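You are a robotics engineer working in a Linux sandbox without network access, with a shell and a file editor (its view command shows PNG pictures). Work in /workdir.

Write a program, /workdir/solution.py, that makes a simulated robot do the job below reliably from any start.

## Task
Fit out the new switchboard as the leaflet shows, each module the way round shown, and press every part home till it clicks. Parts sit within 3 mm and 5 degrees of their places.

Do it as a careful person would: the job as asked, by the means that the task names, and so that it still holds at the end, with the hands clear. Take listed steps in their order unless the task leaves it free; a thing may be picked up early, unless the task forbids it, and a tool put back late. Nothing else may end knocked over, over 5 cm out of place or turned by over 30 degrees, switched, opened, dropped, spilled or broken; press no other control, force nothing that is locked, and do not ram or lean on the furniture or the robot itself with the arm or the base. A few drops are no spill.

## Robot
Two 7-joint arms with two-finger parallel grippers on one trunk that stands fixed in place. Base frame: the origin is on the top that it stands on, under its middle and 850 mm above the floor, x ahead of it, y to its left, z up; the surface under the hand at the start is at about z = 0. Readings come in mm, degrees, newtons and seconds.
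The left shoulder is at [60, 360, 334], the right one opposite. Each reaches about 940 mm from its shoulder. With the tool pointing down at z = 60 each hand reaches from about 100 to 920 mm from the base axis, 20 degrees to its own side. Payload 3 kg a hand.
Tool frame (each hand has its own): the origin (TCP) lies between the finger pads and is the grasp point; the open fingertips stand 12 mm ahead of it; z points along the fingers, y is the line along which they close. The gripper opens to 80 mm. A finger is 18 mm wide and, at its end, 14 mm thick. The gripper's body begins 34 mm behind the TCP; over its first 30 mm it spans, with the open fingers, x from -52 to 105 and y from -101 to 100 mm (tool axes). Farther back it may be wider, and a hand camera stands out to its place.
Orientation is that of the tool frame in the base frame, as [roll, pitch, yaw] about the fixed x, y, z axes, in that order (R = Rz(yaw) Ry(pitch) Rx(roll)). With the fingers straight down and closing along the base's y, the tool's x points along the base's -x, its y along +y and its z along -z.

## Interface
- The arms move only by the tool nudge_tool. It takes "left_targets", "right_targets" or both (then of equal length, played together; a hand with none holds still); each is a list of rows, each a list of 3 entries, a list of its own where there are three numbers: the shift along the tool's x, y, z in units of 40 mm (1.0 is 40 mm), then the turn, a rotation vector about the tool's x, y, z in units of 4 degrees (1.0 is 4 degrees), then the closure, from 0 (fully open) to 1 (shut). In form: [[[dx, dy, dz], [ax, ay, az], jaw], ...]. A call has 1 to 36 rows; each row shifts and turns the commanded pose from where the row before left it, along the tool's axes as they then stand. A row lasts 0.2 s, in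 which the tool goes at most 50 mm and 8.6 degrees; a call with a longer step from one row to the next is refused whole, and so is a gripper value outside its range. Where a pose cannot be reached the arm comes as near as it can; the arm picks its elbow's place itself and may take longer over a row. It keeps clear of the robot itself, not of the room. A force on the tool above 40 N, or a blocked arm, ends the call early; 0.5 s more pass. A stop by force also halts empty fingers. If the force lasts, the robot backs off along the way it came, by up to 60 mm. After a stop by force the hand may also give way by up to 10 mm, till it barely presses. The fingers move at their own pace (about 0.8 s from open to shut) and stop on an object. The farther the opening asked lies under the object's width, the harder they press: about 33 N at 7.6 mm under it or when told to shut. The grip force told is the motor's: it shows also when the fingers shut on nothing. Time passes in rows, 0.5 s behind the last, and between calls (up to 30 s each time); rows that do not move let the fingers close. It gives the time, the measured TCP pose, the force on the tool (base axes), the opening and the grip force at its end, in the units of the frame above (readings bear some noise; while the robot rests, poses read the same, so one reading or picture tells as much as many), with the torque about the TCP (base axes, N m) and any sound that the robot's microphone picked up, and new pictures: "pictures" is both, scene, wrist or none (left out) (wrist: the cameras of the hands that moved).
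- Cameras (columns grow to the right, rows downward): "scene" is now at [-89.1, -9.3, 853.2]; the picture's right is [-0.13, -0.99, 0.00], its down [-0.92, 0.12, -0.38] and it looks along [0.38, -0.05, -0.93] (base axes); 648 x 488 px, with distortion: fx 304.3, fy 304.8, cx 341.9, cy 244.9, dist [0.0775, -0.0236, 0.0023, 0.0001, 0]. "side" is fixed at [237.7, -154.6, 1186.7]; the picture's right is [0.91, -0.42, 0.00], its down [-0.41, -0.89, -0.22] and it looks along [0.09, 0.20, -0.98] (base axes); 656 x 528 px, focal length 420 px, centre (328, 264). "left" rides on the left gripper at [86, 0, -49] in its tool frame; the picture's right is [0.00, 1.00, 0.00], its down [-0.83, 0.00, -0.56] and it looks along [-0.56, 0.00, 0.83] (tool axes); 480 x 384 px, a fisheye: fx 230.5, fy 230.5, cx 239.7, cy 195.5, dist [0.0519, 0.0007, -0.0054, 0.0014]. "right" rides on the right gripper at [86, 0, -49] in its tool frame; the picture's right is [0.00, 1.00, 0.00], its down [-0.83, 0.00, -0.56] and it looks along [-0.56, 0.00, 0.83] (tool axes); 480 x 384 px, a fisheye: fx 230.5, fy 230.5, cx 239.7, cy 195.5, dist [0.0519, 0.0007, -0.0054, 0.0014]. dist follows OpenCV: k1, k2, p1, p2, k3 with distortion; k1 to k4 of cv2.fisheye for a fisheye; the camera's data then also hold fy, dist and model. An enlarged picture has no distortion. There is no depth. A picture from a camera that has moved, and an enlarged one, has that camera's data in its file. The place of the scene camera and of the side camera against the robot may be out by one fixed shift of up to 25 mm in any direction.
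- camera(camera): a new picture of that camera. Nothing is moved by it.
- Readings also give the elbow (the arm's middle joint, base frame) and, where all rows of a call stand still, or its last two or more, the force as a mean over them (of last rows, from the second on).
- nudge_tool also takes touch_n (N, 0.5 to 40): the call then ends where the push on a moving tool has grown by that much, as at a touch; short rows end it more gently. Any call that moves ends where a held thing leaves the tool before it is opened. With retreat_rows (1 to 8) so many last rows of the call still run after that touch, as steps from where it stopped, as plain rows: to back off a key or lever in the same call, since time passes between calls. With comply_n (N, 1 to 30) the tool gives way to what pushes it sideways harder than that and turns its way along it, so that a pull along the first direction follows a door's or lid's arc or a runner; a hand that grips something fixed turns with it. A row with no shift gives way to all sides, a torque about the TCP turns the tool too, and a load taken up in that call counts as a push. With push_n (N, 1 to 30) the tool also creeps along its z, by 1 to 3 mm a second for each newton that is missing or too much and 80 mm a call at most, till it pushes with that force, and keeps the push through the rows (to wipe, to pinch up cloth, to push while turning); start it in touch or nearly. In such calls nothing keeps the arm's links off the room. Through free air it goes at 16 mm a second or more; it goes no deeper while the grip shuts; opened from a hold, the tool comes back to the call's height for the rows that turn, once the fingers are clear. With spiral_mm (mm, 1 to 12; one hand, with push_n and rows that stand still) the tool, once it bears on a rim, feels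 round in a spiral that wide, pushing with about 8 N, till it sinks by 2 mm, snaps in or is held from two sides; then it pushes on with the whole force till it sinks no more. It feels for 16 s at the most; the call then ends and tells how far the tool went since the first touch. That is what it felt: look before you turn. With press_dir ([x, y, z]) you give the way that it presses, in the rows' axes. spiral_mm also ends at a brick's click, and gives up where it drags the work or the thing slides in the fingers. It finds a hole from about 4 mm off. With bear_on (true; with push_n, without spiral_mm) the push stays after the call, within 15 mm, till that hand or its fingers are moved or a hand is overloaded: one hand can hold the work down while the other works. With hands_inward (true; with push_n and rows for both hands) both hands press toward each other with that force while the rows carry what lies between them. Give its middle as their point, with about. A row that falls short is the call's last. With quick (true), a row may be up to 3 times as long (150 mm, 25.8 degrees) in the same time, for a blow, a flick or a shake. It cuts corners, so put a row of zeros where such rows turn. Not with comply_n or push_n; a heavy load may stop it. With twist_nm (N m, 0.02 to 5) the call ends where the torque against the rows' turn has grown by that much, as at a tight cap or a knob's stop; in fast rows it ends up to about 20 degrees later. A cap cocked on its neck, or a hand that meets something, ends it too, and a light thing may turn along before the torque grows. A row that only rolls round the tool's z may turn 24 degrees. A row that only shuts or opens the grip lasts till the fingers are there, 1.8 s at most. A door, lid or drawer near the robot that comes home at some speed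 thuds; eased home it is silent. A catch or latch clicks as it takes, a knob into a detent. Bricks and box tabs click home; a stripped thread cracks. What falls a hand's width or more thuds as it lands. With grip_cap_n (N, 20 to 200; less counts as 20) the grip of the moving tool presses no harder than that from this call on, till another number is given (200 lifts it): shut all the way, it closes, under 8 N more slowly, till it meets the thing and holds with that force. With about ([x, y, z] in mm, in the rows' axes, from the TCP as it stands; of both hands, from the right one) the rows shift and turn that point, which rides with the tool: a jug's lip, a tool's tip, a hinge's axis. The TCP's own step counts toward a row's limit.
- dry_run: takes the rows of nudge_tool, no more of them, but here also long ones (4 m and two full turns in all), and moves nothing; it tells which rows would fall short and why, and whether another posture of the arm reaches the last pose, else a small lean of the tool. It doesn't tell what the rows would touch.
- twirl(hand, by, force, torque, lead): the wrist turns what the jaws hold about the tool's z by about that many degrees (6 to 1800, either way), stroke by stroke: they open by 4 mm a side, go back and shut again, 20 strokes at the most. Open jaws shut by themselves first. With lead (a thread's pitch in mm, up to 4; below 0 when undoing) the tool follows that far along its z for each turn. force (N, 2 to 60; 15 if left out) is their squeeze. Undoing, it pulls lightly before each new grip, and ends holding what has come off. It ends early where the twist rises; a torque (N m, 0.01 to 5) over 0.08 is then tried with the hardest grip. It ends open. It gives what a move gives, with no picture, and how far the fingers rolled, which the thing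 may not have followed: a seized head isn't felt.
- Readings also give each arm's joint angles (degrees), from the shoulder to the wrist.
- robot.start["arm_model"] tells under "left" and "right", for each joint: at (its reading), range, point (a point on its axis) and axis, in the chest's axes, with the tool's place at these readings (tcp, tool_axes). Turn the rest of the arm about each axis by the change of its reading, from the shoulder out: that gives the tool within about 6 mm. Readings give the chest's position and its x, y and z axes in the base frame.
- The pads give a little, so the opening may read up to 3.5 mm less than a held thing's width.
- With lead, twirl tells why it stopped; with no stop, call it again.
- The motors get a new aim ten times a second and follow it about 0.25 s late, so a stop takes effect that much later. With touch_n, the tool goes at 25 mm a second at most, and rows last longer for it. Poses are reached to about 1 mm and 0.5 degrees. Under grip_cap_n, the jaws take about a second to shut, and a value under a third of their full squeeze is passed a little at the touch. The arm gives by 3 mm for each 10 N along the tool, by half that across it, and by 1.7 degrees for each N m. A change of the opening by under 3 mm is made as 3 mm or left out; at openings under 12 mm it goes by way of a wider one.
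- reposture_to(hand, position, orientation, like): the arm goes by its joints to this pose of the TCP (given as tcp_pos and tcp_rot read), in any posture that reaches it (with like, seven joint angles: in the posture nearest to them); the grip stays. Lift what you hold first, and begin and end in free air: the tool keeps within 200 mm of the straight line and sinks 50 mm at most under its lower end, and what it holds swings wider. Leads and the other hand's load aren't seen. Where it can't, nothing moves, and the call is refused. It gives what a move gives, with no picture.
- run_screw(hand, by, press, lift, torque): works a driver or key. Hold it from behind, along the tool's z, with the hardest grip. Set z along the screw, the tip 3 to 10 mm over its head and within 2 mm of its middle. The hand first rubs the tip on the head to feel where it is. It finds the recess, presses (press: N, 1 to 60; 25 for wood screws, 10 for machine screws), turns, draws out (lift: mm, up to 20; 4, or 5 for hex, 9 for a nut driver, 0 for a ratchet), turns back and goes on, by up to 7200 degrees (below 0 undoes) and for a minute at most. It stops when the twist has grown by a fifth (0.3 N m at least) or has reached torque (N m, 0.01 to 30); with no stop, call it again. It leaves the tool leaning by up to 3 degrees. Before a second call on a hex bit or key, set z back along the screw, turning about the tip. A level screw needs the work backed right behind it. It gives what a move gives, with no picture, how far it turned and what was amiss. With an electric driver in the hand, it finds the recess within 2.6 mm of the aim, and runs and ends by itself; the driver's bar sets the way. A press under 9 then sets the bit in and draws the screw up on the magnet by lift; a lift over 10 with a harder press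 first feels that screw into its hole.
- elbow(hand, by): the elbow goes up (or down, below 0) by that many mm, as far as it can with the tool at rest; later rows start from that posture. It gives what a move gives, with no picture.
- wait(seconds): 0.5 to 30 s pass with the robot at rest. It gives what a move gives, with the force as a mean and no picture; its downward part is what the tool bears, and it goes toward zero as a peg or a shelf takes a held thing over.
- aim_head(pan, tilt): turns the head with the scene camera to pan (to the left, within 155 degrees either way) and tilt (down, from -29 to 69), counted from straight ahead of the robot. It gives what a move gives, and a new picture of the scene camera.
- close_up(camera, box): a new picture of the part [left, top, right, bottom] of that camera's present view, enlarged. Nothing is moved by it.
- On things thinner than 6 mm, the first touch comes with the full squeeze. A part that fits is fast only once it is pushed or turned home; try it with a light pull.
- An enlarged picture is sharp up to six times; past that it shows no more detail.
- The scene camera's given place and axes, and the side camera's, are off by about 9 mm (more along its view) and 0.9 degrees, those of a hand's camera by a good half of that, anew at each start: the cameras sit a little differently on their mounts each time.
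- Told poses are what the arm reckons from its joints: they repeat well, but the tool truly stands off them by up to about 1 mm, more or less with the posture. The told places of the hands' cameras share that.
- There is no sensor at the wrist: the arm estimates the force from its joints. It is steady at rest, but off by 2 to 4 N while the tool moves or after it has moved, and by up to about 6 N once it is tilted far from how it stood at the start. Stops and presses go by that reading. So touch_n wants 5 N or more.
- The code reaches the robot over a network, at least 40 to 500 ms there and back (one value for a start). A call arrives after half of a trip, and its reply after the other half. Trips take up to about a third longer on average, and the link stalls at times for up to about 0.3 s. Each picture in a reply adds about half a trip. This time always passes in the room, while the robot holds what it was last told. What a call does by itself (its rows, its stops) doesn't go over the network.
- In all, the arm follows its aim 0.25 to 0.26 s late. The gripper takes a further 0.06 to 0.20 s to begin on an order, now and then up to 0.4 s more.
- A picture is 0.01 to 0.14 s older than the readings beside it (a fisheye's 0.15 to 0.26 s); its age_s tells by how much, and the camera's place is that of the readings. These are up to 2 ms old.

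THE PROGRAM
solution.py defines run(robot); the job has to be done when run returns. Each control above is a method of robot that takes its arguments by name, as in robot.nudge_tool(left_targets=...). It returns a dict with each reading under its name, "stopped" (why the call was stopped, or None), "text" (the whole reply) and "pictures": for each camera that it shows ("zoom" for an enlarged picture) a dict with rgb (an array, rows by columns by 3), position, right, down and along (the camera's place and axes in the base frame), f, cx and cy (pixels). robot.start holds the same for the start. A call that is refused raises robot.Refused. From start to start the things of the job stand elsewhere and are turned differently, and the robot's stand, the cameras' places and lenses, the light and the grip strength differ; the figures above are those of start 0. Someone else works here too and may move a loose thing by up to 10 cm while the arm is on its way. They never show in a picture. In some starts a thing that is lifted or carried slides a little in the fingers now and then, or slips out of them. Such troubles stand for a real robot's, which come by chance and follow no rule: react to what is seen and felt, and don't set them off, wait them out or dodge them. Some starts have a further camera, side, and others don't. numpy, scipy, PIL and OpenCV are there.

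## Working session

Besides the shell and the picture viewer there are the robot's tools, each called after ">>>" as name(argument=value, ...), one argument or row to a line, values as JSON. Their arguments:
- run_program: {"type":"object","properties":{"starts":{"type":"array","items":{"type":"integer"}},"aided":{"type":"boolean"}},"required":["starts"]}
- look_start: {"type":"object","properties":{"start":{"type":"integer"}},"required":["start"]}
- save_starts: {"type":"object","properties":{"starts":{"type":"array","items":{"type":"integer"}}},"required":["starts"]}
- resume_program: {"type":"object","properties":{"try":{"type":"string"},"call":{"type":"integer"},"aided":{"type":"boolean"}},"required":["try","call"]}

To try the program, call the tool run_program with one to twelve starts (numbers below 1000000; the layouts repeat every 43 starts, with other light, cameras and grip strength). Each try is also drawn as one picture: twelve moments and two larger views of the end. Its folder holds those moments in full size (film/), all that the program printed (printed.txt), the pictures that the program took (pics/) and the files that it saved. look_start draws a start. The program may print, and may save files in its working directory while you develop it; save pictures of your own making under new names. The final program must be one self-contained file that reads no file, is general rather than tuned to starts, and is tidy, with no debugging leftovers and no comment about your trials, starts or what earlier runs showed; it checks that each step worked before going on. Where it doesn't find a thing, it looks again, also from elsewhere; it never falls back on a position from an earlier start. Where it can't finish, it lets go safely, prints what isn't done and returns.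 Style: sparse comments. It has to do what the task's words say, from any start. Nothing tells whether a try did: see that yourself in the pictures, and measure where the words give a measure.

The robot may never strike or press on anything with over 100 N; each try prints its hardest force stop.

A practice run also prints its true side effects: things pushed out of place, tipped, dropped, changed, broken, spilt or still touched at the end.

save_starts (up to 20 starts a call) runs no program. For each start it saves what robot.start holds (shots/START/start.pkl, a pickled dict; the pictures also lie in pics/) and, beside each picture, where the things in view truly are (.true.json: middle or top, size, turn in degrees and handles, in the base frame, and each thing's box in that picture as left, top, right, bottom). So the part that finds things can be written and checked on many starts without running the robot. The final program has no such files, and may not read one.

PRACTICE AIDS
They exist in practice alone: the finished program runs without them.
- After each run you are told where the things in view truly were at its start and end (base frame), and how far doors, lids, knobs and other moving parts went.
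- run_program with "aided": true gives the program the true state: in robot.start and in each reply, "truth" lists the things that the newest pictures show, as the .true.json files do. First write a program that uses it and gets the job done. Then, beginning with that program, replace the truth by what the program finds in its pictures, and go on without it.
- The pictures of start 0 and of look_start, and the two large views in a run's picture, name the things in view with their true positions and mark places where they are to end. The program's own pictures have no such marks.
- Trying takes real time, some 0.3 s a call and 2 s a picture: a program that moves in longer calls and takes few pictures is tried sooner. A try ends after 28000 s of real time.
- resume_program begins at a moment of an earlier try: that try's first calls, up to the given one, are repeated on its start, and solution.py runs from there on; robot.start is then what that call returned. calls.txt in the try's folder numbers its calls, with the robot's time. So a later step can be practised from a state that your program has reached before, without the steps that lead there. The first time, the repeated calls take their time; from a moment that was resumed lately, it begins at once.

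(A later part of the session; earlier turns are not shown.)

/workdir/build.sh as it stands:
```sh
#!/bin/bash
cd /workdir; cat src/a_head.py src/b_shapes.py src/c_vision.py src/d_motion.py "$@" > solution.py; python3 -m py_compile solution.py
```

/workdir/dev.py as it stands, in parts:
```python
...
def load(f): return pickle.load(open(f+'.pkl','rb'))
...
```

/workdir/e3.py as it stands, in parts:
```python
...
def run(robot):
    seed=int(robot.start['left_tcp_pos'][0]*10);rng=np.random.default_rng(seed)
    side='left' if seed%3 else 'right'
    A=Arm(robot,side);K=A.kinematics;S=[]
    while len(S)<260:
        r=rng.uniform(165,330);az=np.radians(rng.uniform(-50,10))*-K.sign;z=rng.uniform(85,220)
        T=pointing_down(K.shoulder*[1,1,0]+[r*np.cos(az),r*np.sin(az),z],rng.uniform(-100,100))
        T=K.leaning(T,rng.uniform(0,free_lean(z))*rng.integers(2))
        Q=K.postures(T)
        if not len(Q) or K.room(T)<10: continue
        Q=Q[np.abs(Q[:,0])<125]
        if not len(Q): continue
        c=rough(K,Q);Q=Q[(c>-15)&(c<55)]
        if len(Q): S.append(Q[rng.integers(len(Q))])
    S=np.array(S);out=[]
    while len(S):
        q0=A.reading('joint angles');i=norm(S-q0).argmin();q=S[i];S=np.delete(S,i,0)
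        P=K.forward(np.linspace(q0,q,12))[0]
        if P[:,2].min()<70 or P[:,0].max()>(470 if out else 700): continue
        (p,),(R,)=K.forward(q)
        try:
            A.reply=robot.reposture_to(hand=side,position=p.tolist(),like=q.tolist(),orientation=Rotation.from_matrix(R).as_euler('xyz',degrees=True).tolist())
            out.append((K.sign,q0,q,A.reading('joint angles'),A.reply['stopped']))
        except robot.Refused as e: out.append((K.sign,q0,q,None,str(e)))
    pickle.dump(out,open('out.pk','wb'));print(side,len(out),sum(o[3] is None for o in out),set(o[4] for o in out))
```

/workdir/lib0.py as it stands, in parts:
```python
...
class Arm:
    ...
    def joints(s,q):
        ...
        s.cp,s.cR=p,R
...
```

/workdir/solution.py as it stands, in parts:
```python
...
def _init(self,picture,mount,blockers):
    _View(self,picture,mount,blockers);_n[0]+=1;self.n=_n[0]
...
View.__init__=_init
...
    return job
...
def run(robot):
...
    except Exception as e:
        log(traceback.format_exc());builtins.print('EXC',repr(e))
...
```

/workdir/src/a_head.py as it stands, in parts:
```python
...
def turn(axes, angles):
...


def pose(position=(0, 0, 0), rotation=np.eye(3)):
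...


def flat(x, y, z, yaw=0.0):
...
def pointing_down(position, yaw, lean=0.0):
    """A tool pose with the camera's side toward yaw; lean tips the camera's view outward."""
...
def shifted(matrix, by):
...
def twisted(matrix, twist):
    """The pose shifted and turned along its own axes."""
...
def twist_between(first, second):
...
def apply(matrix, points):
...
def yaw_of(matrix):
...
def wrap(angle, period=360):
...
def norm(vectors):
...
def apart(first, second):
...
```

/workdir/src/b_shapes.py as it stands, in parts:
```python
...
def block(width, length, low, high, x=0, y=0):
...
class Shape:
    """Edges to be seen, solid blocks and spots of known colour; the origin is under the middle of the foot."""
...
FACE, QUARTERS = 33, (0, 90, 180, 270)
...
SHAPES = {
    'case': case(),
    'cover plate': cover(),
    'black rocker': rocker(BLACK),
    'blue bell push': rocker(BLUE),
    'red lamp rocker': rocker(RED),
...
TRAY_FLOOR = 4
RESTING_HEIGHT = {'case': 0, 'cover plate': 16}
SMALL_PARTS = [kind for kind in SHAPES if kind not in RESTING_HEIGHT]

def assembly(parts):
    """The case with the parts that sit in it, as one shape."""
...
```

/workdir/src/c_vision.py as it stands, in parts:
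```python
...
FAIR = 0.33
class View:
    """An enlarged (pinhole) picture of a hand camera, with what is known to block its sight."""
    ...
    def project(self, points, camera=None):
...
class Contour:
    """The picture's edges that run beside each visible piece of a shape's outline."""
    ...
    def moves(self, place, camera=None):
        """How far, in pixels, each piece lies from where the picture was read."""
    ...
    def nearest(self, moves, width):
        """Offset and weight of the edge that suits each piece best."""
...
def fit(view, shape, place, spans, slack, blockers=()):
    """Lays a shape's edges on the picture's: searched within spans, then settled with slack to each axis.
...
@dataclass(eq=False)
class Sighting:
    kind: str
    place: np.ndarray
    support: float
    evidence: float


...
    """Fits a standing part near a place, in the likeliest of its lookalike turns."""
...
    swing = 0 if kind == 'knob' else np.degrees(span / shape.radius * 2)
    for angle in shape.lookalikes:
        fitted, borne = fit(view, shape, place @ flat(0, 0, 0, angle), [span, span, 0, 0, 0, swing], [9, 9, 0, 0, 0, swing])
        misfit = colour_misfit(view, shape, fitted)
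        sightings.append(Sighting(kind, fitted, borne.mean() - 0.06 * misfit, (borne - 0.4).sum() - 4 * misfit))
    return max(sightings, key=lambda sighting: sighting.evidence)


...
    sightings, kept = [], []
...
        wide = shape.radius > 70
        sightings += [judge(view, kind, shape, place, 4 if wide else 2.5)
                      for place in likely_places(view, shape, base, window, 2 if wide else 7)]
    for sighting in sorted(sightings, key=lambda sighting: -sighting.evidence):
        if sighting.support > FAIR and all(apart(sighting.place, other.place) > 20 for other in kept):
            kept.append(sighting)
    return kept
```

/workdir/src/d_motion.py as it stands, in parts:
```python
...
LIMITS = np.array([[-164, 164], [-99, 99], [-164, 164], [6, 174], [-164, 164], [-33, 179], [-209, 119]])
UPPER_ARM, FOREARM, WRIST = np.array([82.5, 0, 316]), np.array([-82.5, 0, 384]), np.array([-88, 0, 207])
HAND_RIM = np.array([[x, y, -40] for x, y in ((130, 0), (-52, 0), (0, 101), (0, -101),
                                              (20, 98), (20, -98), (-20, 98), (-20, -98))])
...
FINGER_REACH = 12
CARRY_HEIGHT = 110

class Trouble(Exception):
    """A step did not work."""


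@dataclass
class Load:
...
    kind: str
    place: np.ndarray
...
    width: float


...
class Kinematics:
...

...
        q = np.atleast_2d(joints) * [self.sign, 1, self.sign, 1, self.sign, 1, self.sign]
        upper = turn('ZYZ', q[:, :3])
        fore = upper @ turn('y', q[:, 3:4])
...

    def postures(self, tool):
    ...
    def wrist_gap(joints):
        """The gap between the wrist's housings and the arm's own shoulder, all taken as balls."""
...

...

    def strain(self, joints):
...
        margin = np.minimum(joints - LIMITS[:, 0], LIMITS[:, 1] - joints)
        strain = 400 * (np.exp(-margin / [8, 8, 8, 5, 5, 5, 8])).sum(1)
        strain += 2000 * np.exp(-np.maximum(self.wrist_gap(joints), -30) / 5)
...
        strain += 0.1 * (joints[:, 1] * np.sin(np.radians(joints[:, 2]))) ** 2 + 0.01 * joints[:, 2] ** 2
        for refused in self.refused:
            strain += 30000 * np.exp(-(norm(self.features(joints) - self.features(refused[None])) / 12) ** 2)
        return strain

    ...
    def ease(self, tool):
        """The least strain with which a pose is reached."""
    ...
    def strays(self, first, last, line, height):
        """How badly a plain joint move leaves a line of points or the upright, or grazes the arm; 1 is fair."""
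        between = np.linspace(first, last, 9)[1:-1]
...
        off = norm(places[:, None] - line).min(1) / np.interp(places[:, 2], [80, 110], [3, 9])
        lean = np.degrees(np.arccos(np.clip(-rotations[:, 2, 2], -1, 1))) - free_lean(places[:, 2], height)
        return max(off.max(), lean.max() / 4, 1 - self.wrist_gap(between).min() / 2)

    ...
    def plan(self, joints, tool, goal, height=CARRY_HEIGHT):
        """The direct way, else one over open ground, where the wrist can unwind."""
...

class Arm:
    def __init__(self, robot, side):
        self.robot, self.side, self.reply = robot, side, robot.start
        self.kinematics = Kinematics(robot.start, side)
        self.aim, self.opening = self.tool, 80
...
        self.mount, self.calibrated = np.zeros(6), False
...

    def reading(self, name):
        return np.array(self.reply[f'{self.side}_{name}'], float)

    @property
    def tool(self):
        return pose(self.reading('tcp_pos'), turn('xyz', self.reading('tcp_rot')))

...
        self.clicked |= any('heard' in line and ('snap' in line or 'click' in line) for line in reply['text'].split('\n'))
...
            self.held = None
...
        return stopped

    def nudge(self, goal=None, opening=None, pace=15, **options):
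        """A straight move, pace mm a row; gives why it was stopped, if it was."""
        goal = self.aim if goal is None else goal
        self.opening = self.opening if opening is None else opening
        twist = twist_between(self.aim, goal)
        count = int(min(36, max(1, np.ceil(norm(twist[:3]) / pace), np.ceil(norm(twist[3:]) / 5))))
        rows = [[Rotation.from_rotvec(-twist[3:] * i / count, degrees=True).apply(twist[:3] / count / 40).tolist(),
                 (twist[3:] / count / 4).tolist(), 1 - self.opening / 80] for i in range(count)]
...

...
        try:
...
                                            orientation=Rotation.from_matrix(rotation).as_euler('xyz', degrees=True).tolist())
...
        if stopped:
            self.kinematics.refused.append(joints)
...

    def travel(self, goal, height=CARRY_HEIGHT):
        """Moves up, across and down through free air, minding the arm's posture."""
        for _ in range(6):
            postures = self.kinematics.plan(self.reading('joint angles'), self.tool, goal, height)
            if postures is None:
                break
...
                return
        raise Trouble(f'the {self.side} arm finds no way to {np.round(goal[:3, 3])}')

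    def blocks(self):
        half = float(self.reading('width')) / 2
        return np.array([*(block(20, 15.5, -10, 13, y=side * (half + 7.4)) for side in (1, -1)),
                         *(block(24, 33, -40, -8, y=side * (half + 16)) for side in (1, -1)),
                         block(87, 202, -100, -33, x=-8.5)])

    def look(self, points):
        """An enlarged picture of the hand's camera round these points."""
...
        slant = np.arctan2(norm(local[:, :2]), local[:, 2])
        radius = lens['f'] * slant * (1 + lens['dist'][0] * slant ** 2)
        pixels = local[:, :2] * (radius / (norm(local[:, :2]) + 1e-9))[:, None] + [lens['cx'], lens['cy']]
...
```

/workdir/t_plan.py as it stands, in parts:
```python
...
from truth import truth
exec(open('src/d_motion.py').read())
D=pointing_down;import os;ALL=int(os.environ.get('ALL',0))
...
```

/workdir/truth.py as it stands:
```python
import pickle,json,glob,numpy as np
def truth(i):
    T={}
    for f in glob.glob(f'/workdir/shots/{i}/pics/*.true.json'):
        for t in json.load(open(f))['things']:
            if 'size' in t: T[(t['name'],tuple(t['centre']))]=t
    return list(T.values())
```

```bash
cd /workdir && python3 - <<'EOF'
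import re
s=open('src/d_motion.py').read()
s=s.replace("((105, 0), (-52, 0)","((130, 0), (-52, 0)")
s=s.replace('''    def strain(self, joints):
        """Grows near joint limits, near the arm itself, with the elbow swung aside and near refused postures."""
        margin = np.minimum(joints - LIMITS[:, 0], LIMITS[:, 1] - joints)
        strain = 400 * (np.exp(-margin / [8, 8, 8, 5, 5, 5, 8])).sum(1)
        strain += 2000 * np.exp(-np.maximum(self.wrist_gap(joints), -30) / 5)
''','''    def body_gap(self, joints):
        """The gap between the arm and the mast or the other arm's shoulder."""
        elbow, wrist, tip, rotation = self.chain(joints)
        flange, other = tip - WRIST[2] * rotation[:, :, 2], self.shoulder * [1, -1, 1]
        mast = norm(np.linspace(elbow, wrist, 6)[..., :2]).min(0)
        return np.minimum(np.minimum(norm(flange - other), norm(wrist - other)) - 205, mast - 105)

    def strain(self, joints):
        """Grows near joint limits, near the robot itself, with the elbow swung aside and near refused postures."""
        margin = np.minimum(joints - LIMITS[:, 0], LIMITS[:, 1] - joints)
        strain = 400 * (np.exp(-margin / [8, 8, 8, 5, 5, 5, 8])).sum(1)
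        strain += 2000 * np.exp(-np.maximum(self.wrist_gap(joints), -30) / 5)
        strain += 1000 * np.exp(-np.maximum(self.body_gap(joints), -30) / 8)
        # Folded with the wrist turned this way, the arm drifts toward its own shoulder.
        strain += 600 * (joints[:, 4] < -90) * np.clip((joints[:, 3] - 150) / 10, 0, 1)
''')
s=s.replace('''    def forward(self, joints):
        """Tool positions and rotations for rows of joint angles."""
''','''    def chain(self, joints):
        """Elbow, wrist and tool positions and tool rotations for rows of joint angles."""
''')
s=s.replace('''        wrist = fore @ turn('ZY', q[:, 4:6])
        return self.shoulder + upper @ UPPER_ARM + fore @ FOREARM + wrist @ WRIST, wrist @ turn('z', q[:, 6:])
''','''        hand = fore @ turn('ZY', q[:, 4:6])
        elbow = self.shoulder + upper @ UPPER_ARM
        wrist = elbow + fore @ FOREARM
        return elbow, wrist, wrist + hand @ WRIST, hand @ turn('z', q[:, 6:])
''')
s=s.replace("places, rotations = self.forward(between)","places, rotations = self.chain(between)[2:]")
s=s[:s.index('class Arm:')]+'''class Arm:
    def __init__(self, robot, side):
        self.robot, self.side, self.reply = robot, side, robot.start
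        self.kinematics = Kinematics(robot.start, side)
        self.aim, self.opening = self.tool, 80
        self.lens = lens = robot.start['pictures'][side]
        self.lens_place = np.linalg.inv(self.tool) @ pose(lens['position'], np.c_[lens['right'], lens['down'], lens['along']])
        self.mount, self.calibrated = np.zeros(6), False
        self.held, self.clicked = None, False

    def reading(self, name):
        return np.array(self.reply[f'{self.side}_{name}'], float)

    @property
    def tool(self):
        return pose(self.reading('tcp_pos'), turn('xyz', self.reading('tcp_rot')))

    def take_in(self, reply, goal):
        """Keeps the readings of a move; gives why it was stopped, if it was."""
        self.reply = reply
        stopped = reply['stopped'] or ('out of reach' if 'out of reach' in reply['text'] else None)
        self.aim = self.tool if stopped else goal
        self.clicked |= any('heard' in line and ('snap' in line or 'click' in line) for line in reply['text'].split('\\n'))
        note_reply(self, stopped)
        if self.held and self.reading('width') < self.held.width - 3:
            self.held = None
            raise Trouble('the part slipped out of the fingers')
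        return stopped

    def nudge(self, goal=None, opening=None, pace=15, **options):
        """A straight move, pace mm a row; gives why it was stopped, if it was."""
        goal = self.aim if goal is None else goal
        self.opening = self.opening if opening is None else opening
        twist = twist_between(self.aim, goal)
        count = int(min(36, max(1, np.ceil(norm(twist[:3]) / pace), np.ceil(norm(twist[3:]) / 5))))
        rows = [[Rotation.from_rotvec(-twist[3:] * i / count, degrees=True).apply(twist[:3] / count / 40).tolist(),
                 (twist[3:] / count / 4).tolist(), 1 - self.opening / 80] for i in range(count)]
        return self.take_in(self.robot.nudge_tool(**{f'{self.side}_targets': rows}, **options), goal)

    def adopt(self, joints):
        """Goes by the joints to a posture; tells whether the arm got there."""
        (place,), (rotation,) = self.kinematics.chain(joints)[2:]
        try:
            reply = self.robot.reposture_to(hand=self.side, position=place.tolist(), like=joints.tolist(),
                                            orientation=Rotation.from_matrix(rotation).as_euler('xyz', degrees=True).tolist())
            stopped = self.take_in(reply, pose(place, rotation))
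        except self.robot.Refused:
            log('REFUSED', np.round(joints), np.round(place))
            stopped = 'blocked'
        if stopped and 'blocked' not in stopped:
            raise Trouble(stopped)
        if stopped:
            self.kinematics.refused.append(joints)
        return not stopped

    def travel(self, goal, height=CARRY_HEIGHT):
        """Moves up, across and down through free air, minding the arm's posture."""
        for _ in range(6):
            postures = self.kinematics.plan(self.reading('joint angles'), self.tool, goal, height)
            if postures is None:
                break
            if all(self.adopt(joints) for joints in postures):
                return
        raise Trouble(f'the {self.side} arm finds no way to {np.round(goal[:3, 3])}')

    def blocks(self):
        half = float(self.reading('width')) / 2
        return np.array([*(block(20, 15.5, -10, 13, y=side * (half + 7.4)) for side in (1, -1)),
                         *(block(24, 33, -40, -8, y=side * (half + 16)) for side in (1, -1)),
                         block(87, 202, -100, -33, x=-8.5)])

    def look(self, points):
        """An enlarged picture of the hand's camera round these points."""
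        lens = self.lens
        local = apply(np.linalg.inv(self.tool @ twisted(self.lens_place, self.mount)), points)
        slant = np.arctan2(norm(local[:, :2]), local[:, 2])
        radius = lens['f'] * slant * (1 + lens['dist'][0] * slant ** 2)
        pixels = local[:, :2] * (radius / (norm(local[:, :2]) + 1e-9))[:, None] + [lens['cx'], lens['cy']]
        size = np.array(lens['rgb'].shape[1::-1])
        pixels = np.clip(pixels, 0, size)
        half = np.clip(np.ptp(pixels, axis=0).max() / 2, 45, 170)
        middle = np.clip((pixels.min(0) + pixels.max(0)) / 2, half, size - half)
        box = [int(value) for value in (*(middle - half), *(middle + half))]
        picture = self.robot.close_up(camera=self.side, box=box)['pictures']['zoom']
        return View(picture, self.mount, [(self.tool, self.blocks())])
'''
s=s.replace('''class Trouble(Exception):
    """A step did not work."""
''','''class Trouble(Exception):
    """A step did not work."""


@dataclass
class Load:
    """What a hand holds: its pose in the tool's frame, where it came from and the opening it was taken with."""
    kind: str
    place: np.ndarray
    origin: np.ndarray
    width: float
''')
open('src/d_motion.py','w').write(s)

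s=open('src/c_vision.py').read()
s=s.replace('''def judge(view, kind, place, span):
    """Fits a standing part near a place, in the likeliest of its lookalike turns."""
    shape, sightings = SHAPES[kind], []
''','''def judge(view, kind, shape, place, span):
    """Fits a standing part near a place, in the likeliest of its lookalike turns."""
    sightings = []
''')
s=s.replace('''def recognise(view, kinds, window):
    """The parts of these kinds that stand in a window of the counter."""
    sightings, kept = [], []
    for kind in kinds:
        shape, base = SHAPES[kind], flat(0, 0, RESTING_HEIGHT.get(kind, TRAY_FLOOR))
''','''def recognise(view, shapes, window):
    """The parts of these shapes that stand in a window of the counter."""
    sightings, kept = [], []
    for kind, shape in shapes.items():
        base = flat(0, 0, RESTING_HEIGHT.get(kind, TRAY_FLOOR))
''').replace("judge(view, kind, place, 4","judge(view, kind, shape, place, 4")
open('src/c_vision.py','w').write(s)

s=open('src/b_shapes.py').read()
s=s[:s.index('def assembly')]+'''def assembly(parts):
    """The case with the parts that sit in it, as one shape."""
    parts = [(SHAPES[kind], place) for kind, place in [('case', np.eye(4)), *parts]]
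    return Shape(np.vstack([apply(place, shape.edges) for shape, place in parts]),
                 np.vstack([apply(place, shape.blocks) for shape, place in parts]),
                 [spot for shape, place in parts for spot in zip(apply(place, shape.spots), shape.colours)], (0, 180))
'''
open('src/b_shapes.py','w').write(s)
EOF
cat > src/e_job.py <<'EOF'

# ---------------------------------------------------------------- the job

# The leaflet's steps; places are in the case's frame, whose y points to the yellow arrow.
SUNK = 12.5
STEPS = [(kind, flat(*place)) for kind, place in (
    ('black rocker', (-56.25, 32, SUNK)), ('black rocker', (-33.75, 32, SUNK)),
    ('blue bell push', (-11.25, 32, SUNK)), ('blank module', (11.25, 32, SUNK)),
    ('fan regulator', (45, 32, SUNK)),
    ('white outlet', (-45, -32, SUNK)), ('black rocker', (-11.25, -32, SUNK)),
    ('red lamp rocker', (11.25, -32, SUNK)), ('grey outlet', (45, -32, SUNK)),
    ('cover plate', (0, 0, 36)),
    ('knob', (45, 32, 47)),
    ('green cap', (-45, -32, 35.3)), ('orange cap', (45, -32, 35.3)))]


@dataclass
class Grip:
    """Where a part is taken: its width there, the TCP's height over its foot, the tool's yaws against it."""
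    width: float
    height: float
    yaws: tuple


NARROW, WIDE, TAB = Grip(21.7, 37, (90, 270)), Grip(44, 37, QUARTERS), Grip(13.8, 27, (90, 270))
GRIPS = {'black rocker': NARROW, 'blue bell push': NARROW, 'red lamp rocker': NARROW, 'blank module': NARROW,
         'fan regulator': WIDE, 'white outlet': WIDE, 'grey outlet': WIDE, 'green cap': TAB, 'orange cap': TAB,
         'knob': Grip(25, 18, QUARTERS), 'cover plate': Grip(18, 15, (0, 180))}
PARKING = {'left': pointing_down((380, 500, 380), 180), 'right': pointing_down((280, -620, 400), 135)}
WINDOWS = {'case': [(265, -50, 130), (265, -230, 130), (265, 130, 130)],
           'cover plate': [(300, -385, 130), (300, -540, 130), (300, -230, 130)],
           'small': [(305, y, 100) for y in (150, 300, 450, 0, 580, -150)]}


def square(x, y, half, z):
    return np.array([(x + a * half, y + b * half, z) for a in (-1, 1) for b in (-1, 1)])


def corners(kind, place):
    blocks = SHAPES[kind].blocks
    return apply(place, np.stack(np.meshgrid(*np.c_[blocks[:, 0].min(0), blocks[:, 1].max(0)]), -1).reshape(-1, 3))


class Job:
    def __init__(self, robot):
        self.robot = robot
        self.arms = {side: Arm(robot, side) for side in ('left', 'right')}
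        self.arm = None
        self.seen, self.fitted, self.barred = [], [], []
        self.case, self.board = None, assembly([])
        self.tray_yaw = None

    def use(self, side):
        """Only one arm at a time is out over the work."""
        if self.arm is not self.arms[side]:
            other = self.arms['right' if side == 'left' else 'left']
            other.travel(PARKING[other.side])
            self.arm = self.arms[side]
        if not self.arm.calibrated:
            self.calibrate()

    # ---- finding things

    def on_case(self, place):
        return (np.abs(apply(np.linalg.inv(self.case), place[:3, 3])[:2]) < (111, 76)).all()

    def note(self, view, kinds, window, least=FAIR):
        """Brings what is known of a window of the counter up to date."""
        found = [sighting for sighting in recognise(view, {kind: SHAPES[kind] for kind in kinds}, window)
                 if sighting.support > least and not self.on_case(sighting.place)]
        self.seen = found + [old for old in self.seen if not (
            old.kind in kinds and np.abs(old.place[:2, 3] - window[:2]).max() < window[2] - 8
            or any(apart(old.place, new.place) < 20 for new in found))]
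        return found

    def overlook(self, window, yaw=0):
        x, y, half = window
        self.arm.travel(pointing_down((max(x + 40, 345), y, 220), yaw))
        return self.arm.look(square(x, y, half + (25 if half < 120 else 60), 30))

    def find_case(self):
        for yaw in (0, 40, -40):
            for window in WINDOWS['case']:
                found = recognise(self.overlook(window, yaw), {'case': self.board}, window)
                if found:
                    self.case = found[0].place
                    return
        raise Trouble('the case is nowhere to be seen')

    def calibrate(self):
        """Finds how the hand's camera sits on its mount, from views of the case from three sides."""
        arm, board = self.arm, self.board
        for attempt in range(4):
            if self.case is None or attempt:
                self.find_case()
            views = []
            for yaw, back, z in ((90, 10, 150), (0, 30, 125), (-90, 20, 110)):
                yaw += yaw_of(self.case) + 25 * attempt
                arm.travel(pointing_down(apply(flat(*self.case[:2, 3], z, yaw), (-back, 0, 0)), yaw))
                view = arm.look(corners('case', self.case))
                place, _ = fit(view, board, self.case, [16, 16, 0, 0, 0, 2], [99, 99, 0, 0, 0, 9])
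                place, _ = fit(view, board, place, [4, 4, 8, 0, 0, 1], [99, 99, 9, 2, 2, 9])
                place, borne = fit(view, board, place, [1, 1, 1, 0, 0, 0], [99, 99, 9, 2, 2, 9])
                views.append((view.told, np.linalg.inv(view.camera) @ place, borne.mean()))

            def misfit(values):
                case = flat(*values[6:8], 0, values[8])
                return np.concatenate([*(twist_between(case, twisted(told, values[:6]) @ seen) * [1, 1, 1, 2, 2, 2]
                                         for told, seen, _ in views), values[:6] * [0.1, 0.1, 0.1, 1, 1, 1]])

            result = least_squares(misfit, np.r_[arm.mount, self.case[:2, 3], yaw_of(self.case)])
            log('calib', result.x, [round(v[2], 2) for v in views], np.abs(result.fun[:-6]).max())
            if np.abs(result.fun[:-6]).max() < 1.5 and min(support for _, _, support in views) > FAIR:
                arm.mount, arm.calibrated = result.x[:6], True
                self.case = flat(*result.x[6:8], 0, result.x[8])
                return
        raise Trouble(f'the {arm.side} camera cannot be calibrated')

    def read_tray(self):
        """The parts lie on the tray all one way round, which the rockers show."""
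        for yaw in (0, 40, -40):
            for window in WINDOWS['small'][:3]:
                self.note(self.overlook(window, yaw), SMALL_PARTS, window)
            log([(s.kind, s.place[:2, 3].round().tolist(), round(yaw_of(s.place)), round(s.support, 2)) for s in self.seen])
            yaws = np.array([yaw_of(part.place) for part in self.seen if SHAPES[part.kind].lookalikes != (0,)])
            agreeing = (np.abs(wrap(yaws[:, None] - yaws)) < 6).sum(1)
            if agreeing.max(initial=0) >= 3:
                self.tray_yaw = yaws[agreeing.argmax()]
                return
        raise Trouble('the tray of parts is nowhere to be seen')

    def way_round(self, part):
        """A part that looks the same both ways round is taken to lie as its neighbours do."""
        if part.kind in ('blank module', 'green cap', 'orange cap', 'knob'):
            period = 1 if part.kind == 'knob' else 180
            return flat(*part.place[:3, 3], self.tray_yaw + wrap(yaw_of(part.place) - self.tray_yaw, period))
        return part.place

    def finger_room(self, part, tool):
        """The free space beside the fingers when they lie against the part."""
        room, back = 30, np.linalg.inv(tool)
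        for other in self.seen:
            if apart(other.place, part.place) > 20 and other.kind in SMALL_PARTS:
                x, y, z = apply(back @ other.place, SHAPES[other.kind].edges.reshape(-1, 3)).T
                beside = (z < FINGER_REACH + 2) & (np.abs(x) < 11)
                room = min([room, *(np.abs(y[beside]) - GRIPS[part.kind].width / 2 - 14)])
        return room

    def choose_grip(self, part, seat):
        """The tool pose that takes the part most easily, and its cost."""
        grip, kinematics, options = GRIPS[part.kind], self.arm.kinematics, []
        for yaw in grip.yaws:
            for slide in (45, -45) if part.kind == 'cover plate' else (0,):
                hold = pointing_down((slide, 0, grip.height), yaw)
                tool = self.way_round(part) @ hold
                cost = (kinematics.ease(tool) + kinematics.ease(shifted(tool, (0, 0, 28)))
                        + kinematics.ease(self.case @ seat @ hold) + 500 * (slide < 0)
                        + 100 * max(0, 4 - self.finger_room(part, tool)) ** 2
                        + 0.3 * abs(wrap(yaw_of(tool) - yaw_of(self.arm.aim)))
                        + 5000 * sum(apart(tool, bad) < 10 and abs(wrap(yaw_of(tool) - yaw_of(bad))) < 15 for bad in self.barred))
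                options.append((cost, tool))
        return min(options, key=lambda option: option[0])

    def approach(self, kind, seat):
        """Brings the hand over a part of this kind, as a fresh close look shows it; gives the part and the grip."""
        kinds = SMALL_PARTS if kind in SMALL_PARTS else [kind]
        searches = [(window, yaw) for yaw in (0, 40, -40) for window in WINDOWS.get(kind, WINDOWS['small'])]
        for _ in range(len(searches) + 8):
            options = [(*self.choose_grip(part, seat), part) for part in self.seen if part.kind == kind]
            options = [option for option in options if option[0] < np.inf]
            if not options:
                if not searches:
                    break
                window, yaw = searches.pop(0)
                self.note(self.overlook(window, yaw), kinds, window)
                continue
            _, tool, part = min(options, key=lambda option: option[0])
            hover = shifted(tool, (0, 0, (70 if kind in SMALL_PARTS else 75) - tool[2, 3]))
            self.barred.append(tool)
            self.arm.travel(hover)
            self.barred.pop()
            x, y = part.place[:2, 3]
            view = self.arm.look(square(x, y, 50, 25) if kind in SMALL_PARTS else corners(kind, part.place))
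            for part in self.note(view, kinds, (x, y, 42)):
                show(view, [(SHAPES[part.kind], part.place)])
                if part.kind == kind:
                    cost, tool = self.choose_grip(part, seat)
                    log('close', kind, part.place[:3, 3], round(yaw_of(part.place), 1), 'sup %.2f ev %.0f cost %.0f' % (part.support, part.evidence, cost))
                    if cost < np.inf and apart(tool, hover) < 8 and abs(wrap(yaw_of(tool) - yaw_of(hover))) < 15:
                        return part, tool
        raise Trouble(f'no {kind} is to be seen within reach')

    # ---- handling

    def lower(self, goal, gap):
        """Goes down to the goal, making up for the arm's lag from gap mm above it; ends at a touch.

        Gives how far above the goal the tool stands.
        """
        arm = self.arm
        above = shifted(goal, (0, 0, gap))
        if not arm.nudge(above, pace=5, touch_n=9):
            lag = (arm.tool[:3, 3] - above[:3, 3]) * [1, 1, 0]
            arm.nudge(shifted(goal, -lag), pace=2, touch_n=9)
        log('lower end', arm.tool[:3, 3] - goal[:3, 3], arm.reading('wrist_force'))
        return arm.tool[2, 3] - goal[2, 3]

    def pick(self, kind, seat):
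        arm, grip = self.arm, GRIPS[kind]
        part, tool = self.approach(kind, seat)
        hover = shifted(tool, (0, 0, arm.aim[2, 3] - tool[2, 3]))
        arm.nudge(hover, opening=grip.width + np.clip(self.finger_room(part, tool), 4, 12))
        arm.nudge()
        if self.lower(tool, SHAPES[kind].top + FINGER_REACH + 3 - grip.height) > 2.5:
            arm.nudge(hover)
            raise Trouble(f'the fingers met something beside the {kind}')
        arm.nudge(opening=0)
        log('gripped', arm.reading('width'), arm.reading('gripper_force'))
        if not -3.5 < arm.reading('width') - grip.width < 1.5:
            arm.nudge(opening=grip.width + 6)
            arm.nudge(hover)
            raise Trouble(f'the {kind} is not between the fingers')
        self.seen.remove(part)
        place = self.way_round(part)
        arm.held = Load(kind, np.linalg.inv(arm.tool) @ place, place, float(arm.reading('width')))
        arm.nudge(hover, pace=6)

    def sight_seat(self, kind, seat):
        """From above the seat: where the held part hangs, and where the seat is."""
        arm, shape = self.arm, SHAPES[kind]
        held = arm.tool @ arm.held.place
        view = arm.look(np.vstack([corners(kind, held), square(*(self.case @ seat)[:2, 3], 50, 36)]))
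        held, borne = fit(view, shape, held, [2.5, 2.5, 2.5, 0, 0, 0], [2, 2, 1, 0.5, 0.5, 0 if kind == 'knob' else 1])
        log('held', twist_between(arm.tool @ arm.held.place, held), round(borne.mean(), 2))
        if borne.mean() < FAIR:
            raise Trouble(f'the {kind} is not where it was held')
        arm.held.place = np.linalg.inv(arm.tool) @ held
        case, borne = fit(view, self.board, self.case, [3, 3, 0, 0, 0, 1], [3, 3, 0, 0, 0, 1], [(held, shape.solids)])
        log('case', twist_between(self.case, case)[[0, 1, 5]], round(borne.mean(), 2))
        show(view, [(shape, held), (self.board, case)])
        if borne.mean() < FAIR:
            raise Trouble('the case is not where it was')
        self.case = case

    def place(self, kind, seat):
        arm = self.arm
        lift = self.board.top + 5 - seat[2, 3]

        def goal(above):
            return shifted(self.case @ seat, (0, 0, above)) @ np.linalg.inv(arm.held.place)

        arm.travel(pointing_down(goal(lift)[:3, 3], yaw_of(goal(lift))), 150 if kind == 'cover plate' else CARRY_HEIGHT)
        checkpoint(self, 'over')
        for _ in range(3):
            self.sight_seat(kind, seat)
            off = apart(goal(lift), arm.tool)
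            arm.nudge(goal(lift))
            if off < 2:
                break
        entry = {'cover plate': 16, 'knob': 10, 'green cap': 13, 'orange cap': 13}.get(kind, 26)
        depth = max(0, (46.5 if kind == 'cover plate' else 50.5) + FINGER_REACH - goal(0)[2, 3]) if entry > 13 else -1
        arm.clicked = False
        self.lower(goal(depth), entry - depth)
        log('depth', arm.tool[2, 3] - goal(0)[2, 3])
        show(arm.look(square(*(self.case @ seat)[:2, 3], 40, 45)), [])
        arm.held = None
        arm.nudge(opening=GRIPS[kind].width + 7)
        arm.nudge(shifted(arm.aim, (0, 0, 25)), pace=6)

    def inspect(self, kind, seat):
        arm, shape, board = self.arm, SHAPES[kind], self.board
        view = arm.look(np.vstack([corners(kind, self.case @ seat), square(*(self.case @ seat)[:2, 3], 45, 40)]))
        place, borne = fit(view, shape, self.case @ seat @ flat(0, 0, 6), [2, 2, 11, 0, 0, 0], [1, 1, 5, 1, 1, 0 if kind == 'knob' else 1], [(self.case, board.solids)])
        self.case, _ = fit(view, board, self.case, [3, 3, 0, 0, 0, 1], [3, 3, 0, 0, 0, 1], [(place, shape.solids)])
        log('inspect', twist_between(self.case @ seat, place), round(borne.mean(), 2))
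        show(view, [(shape, place)])

    def press(self, kind, seat, x=0, y=0):
        arm, grip = self.arm, GRIPS[kind]
        top = FACE if grip is WIDE else SHAPES[kind].top
        spot = self.case @ seat @ flat(x, y, top + FINGER_REACH)
        home = pointing_down(spot[:3, 3], yaw_of(arm.aim))
        hover = shifted(home, (0, 0, 24))
        arm.nudge(hover, opening=14 if grip is WIDE else 0)
        arm.nudge()
        rest = arm.reading('wrist_force')[2]
        self.lower(shifted(home, (0, 0, -2)), 18)
        trace = []
        for _ in range(20):
            force = arm.reading('wrist_force')[2] - rest
            trace.append('%.1f/%.0f' % (arm.tool[2, 3] - home[2, 3], force))
            if arm.clicked or force > 33:
                break
            arm.nudge(shifted(arm.aim, (0, 0, -1.5)))
        log('  press', *trace, 'CLICK' if arm.clicked else 'NO CLICK')
        arm.nudge(shifted(hover, (0, 0, 5)), pace=8)

    def run(self):
        self.use('left')
        if self.tray_yaw is None:
            self.read_tray()
        for kind, seat in STEPS[len(self.fitted):]:
            checkpoint(self, kind)
            self.use('right' if kind == 'cover plate' else 'left')
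            self.pick(kind, seat)
            self.place(kind, seat)
            self.inspect(kind, seat)
            checkpoint(self, 'placed')
            spots = [(90, 0), (-90, 0), (90, 0)] if kind == 'cover plate' else [(4, 0)] if kind == 'blank module' else [(4, -7), (4, -10)] if GRIPS[kind] is NARROW else [(0, 0)]
            for spot in spots:
                if not self.arm.clicked:
                    self.press(kind, seat, *spot)
            self.arm.nudge(opening=80)
            self.inspect(kind, seat)
            self.fitted.append((kind, seat))
            self.board = assembly(self.fitted)
        self.arm.travel(PARKING[self.arm.side])


def run(robot):
    Job(robot).run()
EOF
cat > dbg.py <<'EOF'


import pickle, traceback, builtins, time as _time
np.set_printoptions(precision=2,suppress=True,linewidth=200,legacy='1.25')
_View=View.__init__
_n=[0];_calls=[0]
_log=open('log.txt','w')
def log(*a): builtins.print(*a,file=_log,flush=True)
def print(*a): log('PRINT',*a);builtins.print(*a)
def _init(self,picture,mount,blockers):
    _View(self,picture,mount,blockers);_n[0]+=1;self.n=_n[0]
    p=dict(picture);p.update(mount=mount.copy(),blockers=blockers);self.picture=p;self.canvas=np.asarray(p['rgb'])[:,:,::-1].copy()
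    pickle.dump(p,open('v%03d.pkl'%self.n,'wb'));_log.write('[v%03d] '%self.n)
    cv2.imwrite('v%03d.jpg'%self.n,self.canvas)
View.__init__=_init
def show(v,items):
    im=v.canvas
    for shape,T in items:
        c=Contour(v,shape,T,1,[(T2,s2.solids) for s2,T2 in items if s2 is not shape])
        if not c.count: continue
        w=c.nearest(c.moves(T),.45)[1]**2
        for e,wi in zip(v.project(apply(T,shape.edges[c.shown])),w):
            m=e.mean(0);e=m+(e-m)*.5
            cv2.line(im,tuple((e[0]*16).astype(int)),tuple((e[1]*16).astype(int)),(0,255,0) if wi>.4 else (255,0,255),1,cv2.LINE_AA,4)
    cv2.imwrite('v%03d.jpg'%v.n,im)
def note_reply(arm,stopped):
    h=[l for l in arm.reply['text'].split('\n') if 'heard' in l]
    if h or (stopped and 'the force' not in stopped[:45]): log('   !',_calls[0],arm.tool[:3,3].round(),'w',arm.reading('width'),h,stopped)
def _plain(x):
    if isinstance(x,(Sighting,Load)): return (type(x).__name__,dict(x.__dict__))
    return x
def _back(x):
    return globals()[x[0]](**x[1]) if isinstance(x,tuple) and x and x[0] in('Sighting','Load') else x
def checkpoint(job,name):
    log('=====' if name in SHAPES else '  --',name,'t',job.arm.reply['time'],'call',_calls[0])
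    d={k:v for k,v in job.__dict__.items() if k not in('robot','arms','arm','board')}
    d['seen']=[_plain(s) for s in job.seen]
    arms={s:{k:_plain(v) for k,v in a.__dict__.items() if k not in('robot','kinematics')} for s,a in job.arms.items()}
    pickle.dump((d,arms,job.arm.side),open('state%d.pk'%_calls[0],'wb'))
def restore(robot,f):
    d,arms,side=pickle.load(open('/workdir/runs/'+f+'.pk','rb'))
    job=Job.__new__(Job);job.__dict__.update(d);job.seen=[_back(s) for s in job.seen];job.robot=robot;job.arms={}
    for s,v in arms.items():
        a=job.arms[s]=Arm.__new__(Arm);a.__dict__.update({k:_back(x) for k,x in v.items()});a.robot=robot;a.kinematics=Kinematics(robot.start,s);a.reply=robot.start
    job.arm=job.arms[side];job.board=assembly(job.fitted);_calls[0]=int(f.split('state')[1])
    return job
class _Counting:
    def __init__(s,r): s._r=r;s.start=r.start;s.Refused=r.Refused
    def __getattr__(s,n):
        def f(**k):
            _calls[0]+=1;return getattr(s._r,n)(**k)
        return f
_run=run
def run(robot):
    try: _run(_Counting(robot))
    except Exception as e:
        log(traceback.format_exc());builtins.print('EXC',repr(e))
    log('END calls',_calls[0])
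EOF
./build.sh src/e_job.py dbg.py && sed -i 's/K.forward(q)/K.chain(q)[2:]/' t_plan.py && (ALL=1 python3 t_plan.py 8 13 & ALL=1 python3 t_plan.py 20 9 & ALL=1 python3 t_plan.py 27 15; wait); nproc
```

```text
20 48s 4 2 2 9 8 11 12 7 7 8 8 7 7 6 6 9 7 9 9 7 7 5 6 6 6 6 6 | 5 4 4 9 7
9 34s 3 2 2 11 8 9 9 7 7 8 8 7 7 6 7 8 8 8 8 7 7 5 5 5 5 5 5 | 4 4 3 9 7
8 49s 4 2 2 9 9 11 9 7 7 9 8 7 7 6 7 9 7 10 9 8 8 7 7 6 7 6 6 | 4 4 7 9 10
13 37s 4 2 2 9 8 9 8 8 8 8 8 7 7 6 4 5 8 10 7 8 8 6 5 6 5 4 5 | 5 4 5 6 6
27 48s 4 2 2 7 8 9 9 5 5 7 6 6 6 4 5 6 8 9 9 7 8 5 5 5 6 6 6 | 3 4 3 11 6
15 40s 4 2 2 9 11 10 7 6 6 8 7 8 8 6 7 7 6 9 10 9 8 7 10 5 5 4 4 | 4 4 4 8 7
2
```

>>> run_program(
  starts=[3,8,9,27],
)

```text
start 3: the program ran to its end; ended at 1014 s after 723 calls; force stops 3, the hardest at 58 N; side effects: none; picture: runs/017_start3/film.png
truly, at the start (base frame, mm): switchboard case middle [260.0, 10.0, 18.0], turned 20.0 degrees; black rocker middle [239.0, 335.0, 23.0], turned -90.0 degrees; black rocker middle [239.0, 415.0, 23.0], turned -90.0 degrees; blue bell push middle [239.0, 215.0, 23.0], turned -90.0 degrees; blank module middle [239.0, 295.0, 21.0], turned -90.0 degrees; fan regulator middle [313.0, 315.0, 25.0], turned -90.0 degrees; white outlet module middle [313.0, 235.0, 21.0], turned -90.0 degrees; black rocker middle [239.0, 255.0, 23.0], turned -90.0 degrees; red lamp rocker middle [239.0, 375.0, 23.0], turned -90.0 degrees; grey outlet module middle [313.0, 395.0, 21.0], turned -90.0 degrees; black fan knob middle [379.0, 315.0, 12.0], turned -90.0 degrees; green safety cap middle [379.0, 395.0, 17.0], turned -90.0 degrees; cover plate middle [289.0, -334.0, 20.0], turned -80.0 degrees; orange safety cap middle [379.0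, 235.0, 17.0], turned -90.0 degrees; switchboard leaflet middle [549.0, -33.0, 133.0], turned -90.0 degrees; ceiling light switch middle [638.0, 374.0, 265.0], turned to 7.0 degrees (shut -7.0, open 7.0)
truly, at the end (base frame, mm): switchboard case middle [261.0, 11.0, 18.0], turned 21.0 degrees; black rocker middle [262.0, -23.0, 31.0], turned 21.0 degrees; black rocker middle [218.0, 29.0, 31.0], turned 21.0 degrees; blue bell push middle [240.0, 37.0, 31.0], turned 21.0 degrees; blank module middle [260.0, 45.0, 29.0], turned 21.0 degrees; fan regulator middle [292.0, 57.0, 33.0], turned 20.0 degrees; white outlet module middle [230.0, -35.0, 29.0], turned 21.0 degrees; black rocker middle [197.0, 21.0, 31.0], turned 21.0 degrees; red lamp rocker middle [283.0, -15.0, 31.0], turned 20.0 degrees; grey outlet module middle [315.0, -3.0, 29.0], turned 20.0 degrees; black fan knob middle [292.0, 57.0, 53.0], turned 20.0 degrees; green safety cap middle [230.0, -35.0, 50.0], turned 20.0 degrees; cover plate middle [263.0, 12.0, 46.0], turned -160.0 degrees; orange safety cap middle [315.0, -3.0, 50.0], turned 20.0 degrees; kettle lid middle [465.0, -732.0, 185.0], turned to -0.0 degrees (shut 0.0, open 80.0); ceiling light switch middle [638.0, 374.0, 265.0], turned to 7.0 degrees (shut -7.0, open 7.0)
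truly, parts that move: ceiling light switch turns from -7 (shut) to 7 (open) degrees: 7 at the start, 7 to 7 on the way, 7 at the end; sink light switch turns from -7 (shut) to 7 (open) degrees: -7 at the start, -7 to -7 on the way, -7 at the end; right socket switch turns from -7 (shut) to 7 (open) degrees: -7 at the start, -7 to -7 on the way, -7 at the end; kettle lid turns from 0 (shut) to 80 (open) degrees: -0 at the start, -0 to -0 on the way, -0 at the end

start 8: the program ran to its end; ended at 1260 s after 776 calls; force stops 1, the hardest at 44 N; side effects: none; picture: runs/017_start8/film.png
truly, at the start (base frame, mm): switchboard case middle [221.0, -140.0, 18.0], turned 10.0 degrees; black rocker middle [239.0, 335.0, 23.0], turned -90.0 degrees; black rocker middle [239.0, 415.0, 23.0], turned -90.0 degrees; blue bell push middle [239.0, 215.0, 23.0], turned -90.0 degrees; blank module middle [239.0, 295.0, 21.0], turned -90.0 degrees; fan regulator middle [313.0, 315.0, 25.0], turned -90.0 degrees; white outlet module middle [313.0, 235.0, 21.0], turned -90.0 degrees; black rocker middle [239.0, 255.0, 23.0], turned -90.0 degrees; red lamp rocker middle [239.0, 375.0, 23.0], turned -90.0 degrees; grey outlet module middle [313.0, 395.0, 21.0], turned -90.0 degrees; black fan knob middle [379.0, 315.0, 12.0], turned -90.0 degrees; green safety cap middle [379.0, 395.0, 17.0], turned -90.0 degrees; cover plate middle [314.0, -394.0, 20.0], turned -90.0 degrees; orange safety cap middle [379.0, 235.0, 17.0], turned -90.0 degrees; sink light switch middle [638.0, 350.0, 268.0], turned to -7.0 degrees (shut -7.0, open 7.0); ceiling light switch middle [638.0, 374.0, 265.0], turned to 7.0 degrees (shut -7.0, open 7.0)
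truly, at the end (base frame, mm): switchboard case middle [222.0, -140.0, 18.0], turned 9.0 degrees; black rocker middle [216.0, -173.0, 31.0], turned 9.0 degrees; black rocker middle [183.0, -114.0, 31.0], turned 9.0 degrees; blue bell push middle [205.0, -110.0, 31.0], turned 9.0 degrees; blank module middle [227.0, -106.0, 29.0], turned 9.0 degrees; fan regulator middle [261.0, -101.0, 33.0], turned 10.0 degrees; white outlet module middle [183.0, -178.0, 29.0], turned 10.0 degrees; black rocker middle [161.0, -118.0, 32.0], turned 9.0 degrees; red lamp rocker middle [238.0, -170.0, 31.0], turned 9.0 degrees; grey outlet module middle [271.0, -164.0, 29.0], turned 9.0 degrees; black fan knob middle [261.0, -101.0, 53.0], turned 10.0 degrees; green safety cap middle [183.0, -178.0, 50.0], turned 10.0 degrees; cover plate middle [221.0, -140.0, 42.0], turned -170.0 degrees; orange safety cap middle [271.0, -164.0, 50.0], turned 10.0 degrees; ceiling light switch middle [638.0, 374.0, 265.0], turned to 7.0 degrees (shut -7.0, open 7.0); kettle lid middle [465.0, -762.0, 185.0], turned to -0.0 degrees (shut 0.0, open 80.0)
truly, parts that move: sink light switch turns from -7 (shut) to 7 (open) degrees: -7 at the start, -7 to -7 on the way, -7 at the end; ceiling light switch turns from -7 (shut) to 7 (open) degrees: 7 at the start, 7 to 7 on the way, 7 at the end; right socket switch turns from -7 (shut) to 7 (open) degrees: -7 at the start, -7 to -7 on the way, -7 at the end; kettle lid turns from 0 (shut) to 80 (open) degrees: -0 at the start, -0 to -0 on the way, -0 at the end; left socket switch turns from -7 (shut) to 7 (open) degrees: -7 at the start, -7 to -7 on the way, -7 at the end

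start 9: the program ran to its end; ended at 290 s after 189 calls; force stops 0; side effects: none; picture: runs/017_start9/film.png
truly, at the start (base frame, mm): switchboard case middle [291.0, -50.0, 18.0], turned 111.0 degrees; black rocker middle [242.0, 337.0, 23.0], turned -94.0 degrees; black rocker middle [247.0, 416.0, 23.0], turned -94.0 degrees; blue bell push middle [233.0, 217.0, 23.0], turned -94.0 degrees; blank module middle [239.0, 297.0, 21.0], turned -94.0 degrees; fan regulator middle [314.0, 311.0, 25.0], turned -94.0 degrees; white outlet module middle [308.0, 231.0, 21.0], turned -94.0 degrees; black rocker middle [236.0, 257.0, 23.0], turned -94.0 degrees; red lamp rocker middle [244.0, 376.0, 23.0], turned -94.0 degrees; grey outlet module middle [311.0, 387.0, 21.0], turned -112.0 degrees; black fan knob middle [380.0, 306.0, 12.0], turned -94.0 degrees; green safety cap middle [386.0, 386.0, 17.0], turned -94.0 degrees; cover plate middle [291.0, -358.0, 20.0], turned -90.0 degrees; orange safety cap middle [374.0, 226.0, 17.0], turned -94.0 degrees; ceiling light switch middle [638.0, 374.0, 265.0], turned to 7.0 degrees (shut -7.0, open 7.0); sink light switch middle [638.0, 350.0, 268.0], turned to -7.0 degrees (shut -7.0, open 7.0)
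truly, at the end (base frame, mm): switchboard case middle [290.0, -50.0, 18.0], turned 110.0 degrees; black rocker middle [241.0, 337.0, 23.0], turned -94.0 degrees; black rocker middle [272.0, -93.0, 31.0], turned 111.0 degrees; blue bell push middle [264.0, -72.0, 31.0], turned 110.0 degrees; blank module middle [239.0, 297.0, 21.0], turned -94.0 degrees; fan regulator middle [314.0, 311.0, 25.0], turned -94.0 degrees; white outlet module middle [308.0, 231.0, 21.0], turned -94.0 degrees; black rocker middle [280.0, -114.0, 31.0], turned 110.0 degrees; red lamp rocker middle [244.0, 376.0, 23.0], turned -94.0 degrees; grey outlet module middle [311.0, 387.0, 21.0], turned -112.0 degrees; black fan knob middle [380.0, 306.0, 12.0], turned -94.0 degrees; green safety cap middle [386.0, 386.0, 17.0], turned -94.0 degrees; cover plate middle [291.0, -358.0, 20.0], turned -90.0 degrees; orange safety cap middle [374.0, 226.0, 17.0], turned -94.0 degrees; brown tray middle [306.0, 312.0, 6.0], turned -94.0 degrees; jar lid middle [558.0, 304.0, 7.0], turned -87.0 degrees
truly, parts that move: ceiling light switch turns from -7 (shut) to 7 (open) degrees: 7 at the start, 7 to 7 on the way, 7 at the end; sink light switch turns from -7 (shut) to 7 (open) degrees: -7 at the start, -7 to -7 on the way, -7 at the end; right socket switch turns from -7 (shut) to 7 (open) degrees: -7 at the start, -7 to -7 on the way, -7 at the end; left socket switch turns from -7 (shut) to 7 (open) degrees: -7 at the start, -7 to -7 on the way, -7 at the end; kettle lid turns from 0 (shut) to 80 (open) degrees: -0 at the start, -0 to -0 on the way, -0 at the end
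EXC Trouble('the fingers met something beside the blank module')

start 27: the program ran to its end; ended at 986 s after 683 calls; force stops 1, the hardest at 43 N; side effects: none; picture: runs/017_start27/film.png
truly, at the start (base frame, mm): switchboard case middle [289.0, -142.0, 18.0], turned 54.0 degrees; black rocker middle [239.0, 235.0, 23.0], turned -90.0 degrees; black rocker middle [239.0, 315.0, 23.0], turned -90.0 degrees; blue bell push middle [239.0, 115.0, 23.0], turned -90.0 degrees; blank module middle [239.0, 195.0, 21.0], turned -90.0 degrees; fan regulator middle [330.0, 219.0, 25.0], turned -94.0 degrees; white outlet module middle [313.0, 135.0, 21.0], turned -90.0 degrees; black rocker middle [239.0, 155.0, 23.0], turned -90.0 degrees; red lamp rocker middle [239.0, 275.0, 23.0], turned -90.0 degrees; grey outlet module middle [313.0, 295.0, 21.0], turned -90.0 degrees; black fan knob middle [379.0, 215.0, 12.0], turned -90.0 degrees; green safety cap middle [379.0, 295.0, 17.0], turned -90.0 degrees; cover plate middle [301.0, -500.0, 20.0], turned -85.0 degrees; orange safety cap middle [379.0, 135.0, 17.0], turned -90.0 degrees; right socket switch middle [638.0, 194.0, 211.0], turned to -7.0 degrees (shut -7.0, open 7.0); left socket switch middle [638.0, 218.0, 209.0], turned to -7.0 degrees (shut -7.0, open 7.0)
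truly, at the end (base frame, mm): switchboard case middle [288.0, -143.0, 18.0], turned 54.0 degrees; black rocker middle [243.0, -151.0, 31.0], turned 54.0 degrees; black rocker middle [308.0, -171.0, 31.0], turned 54.0 degrees; blue bell push middle [256.0, -133.0, 32.0], turned 54.0 degrees; blank module middle [269.0, -115.0, 29.0], turned 54.0 degrees; fan regulator middle [289.0, -88.0, 33.0], turned 54.0 degrees; white outlet module middle [287.0, -198.0, 29.0], turned 53.0 degrees; black rocker middle [229.0, -169.0, 31.0], turned 54.0 degrees; red lamp rocker middle [321.0, -153.0, 32.0], turned 54.0 degrees; grey outlet module middle [341.0, -126.0, 29.0], turned 54.0 degrees; black fan knob middle [289.0, -88.0, 53.0], turned 54.0 degrees; green safety cap middle [290.0, -201.0, 58.0], turned 55.0 degrees; cover plate middle [289.0, -142.0, 42.0], turned -126.0 degrees; orange safety cap middle [341.0, -126.0, 50.0], turned 53.0 degrees; kettle lid middle [415.0, -799.0, 185.0], turned to -0.0 degrees (shut 0.0, open 80.0); ceiling light switch middle [638.0, 274.0, 265.0], turned to 7.0 degrees (shut -7.0, open 7.0)
truly, parts that move: right socket switch turns from -7 (shut) to 7 (open) degrees: -7 at the start, -7 to -7 on the way, -7 at the end; left socket switch turns from -7 (shut) to 7 (open) degrees: -7 at the start, -7 to -7 on the way, -7 at the end; kettle lid turns from 0 (shut) to 80 (open) degrees: -0 at the start, -0 to -0 on the way, -0 at the end; sink light switch turns from -7 (shut) to 7 (open) degrees: -7 at the start, -7 to -7 on the way, -7 at the end; ceiling light switch turns from -7 (shut) to 7 (open) degrees: 7 at the start, 7 to 7 on the way, 7 at the end
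```

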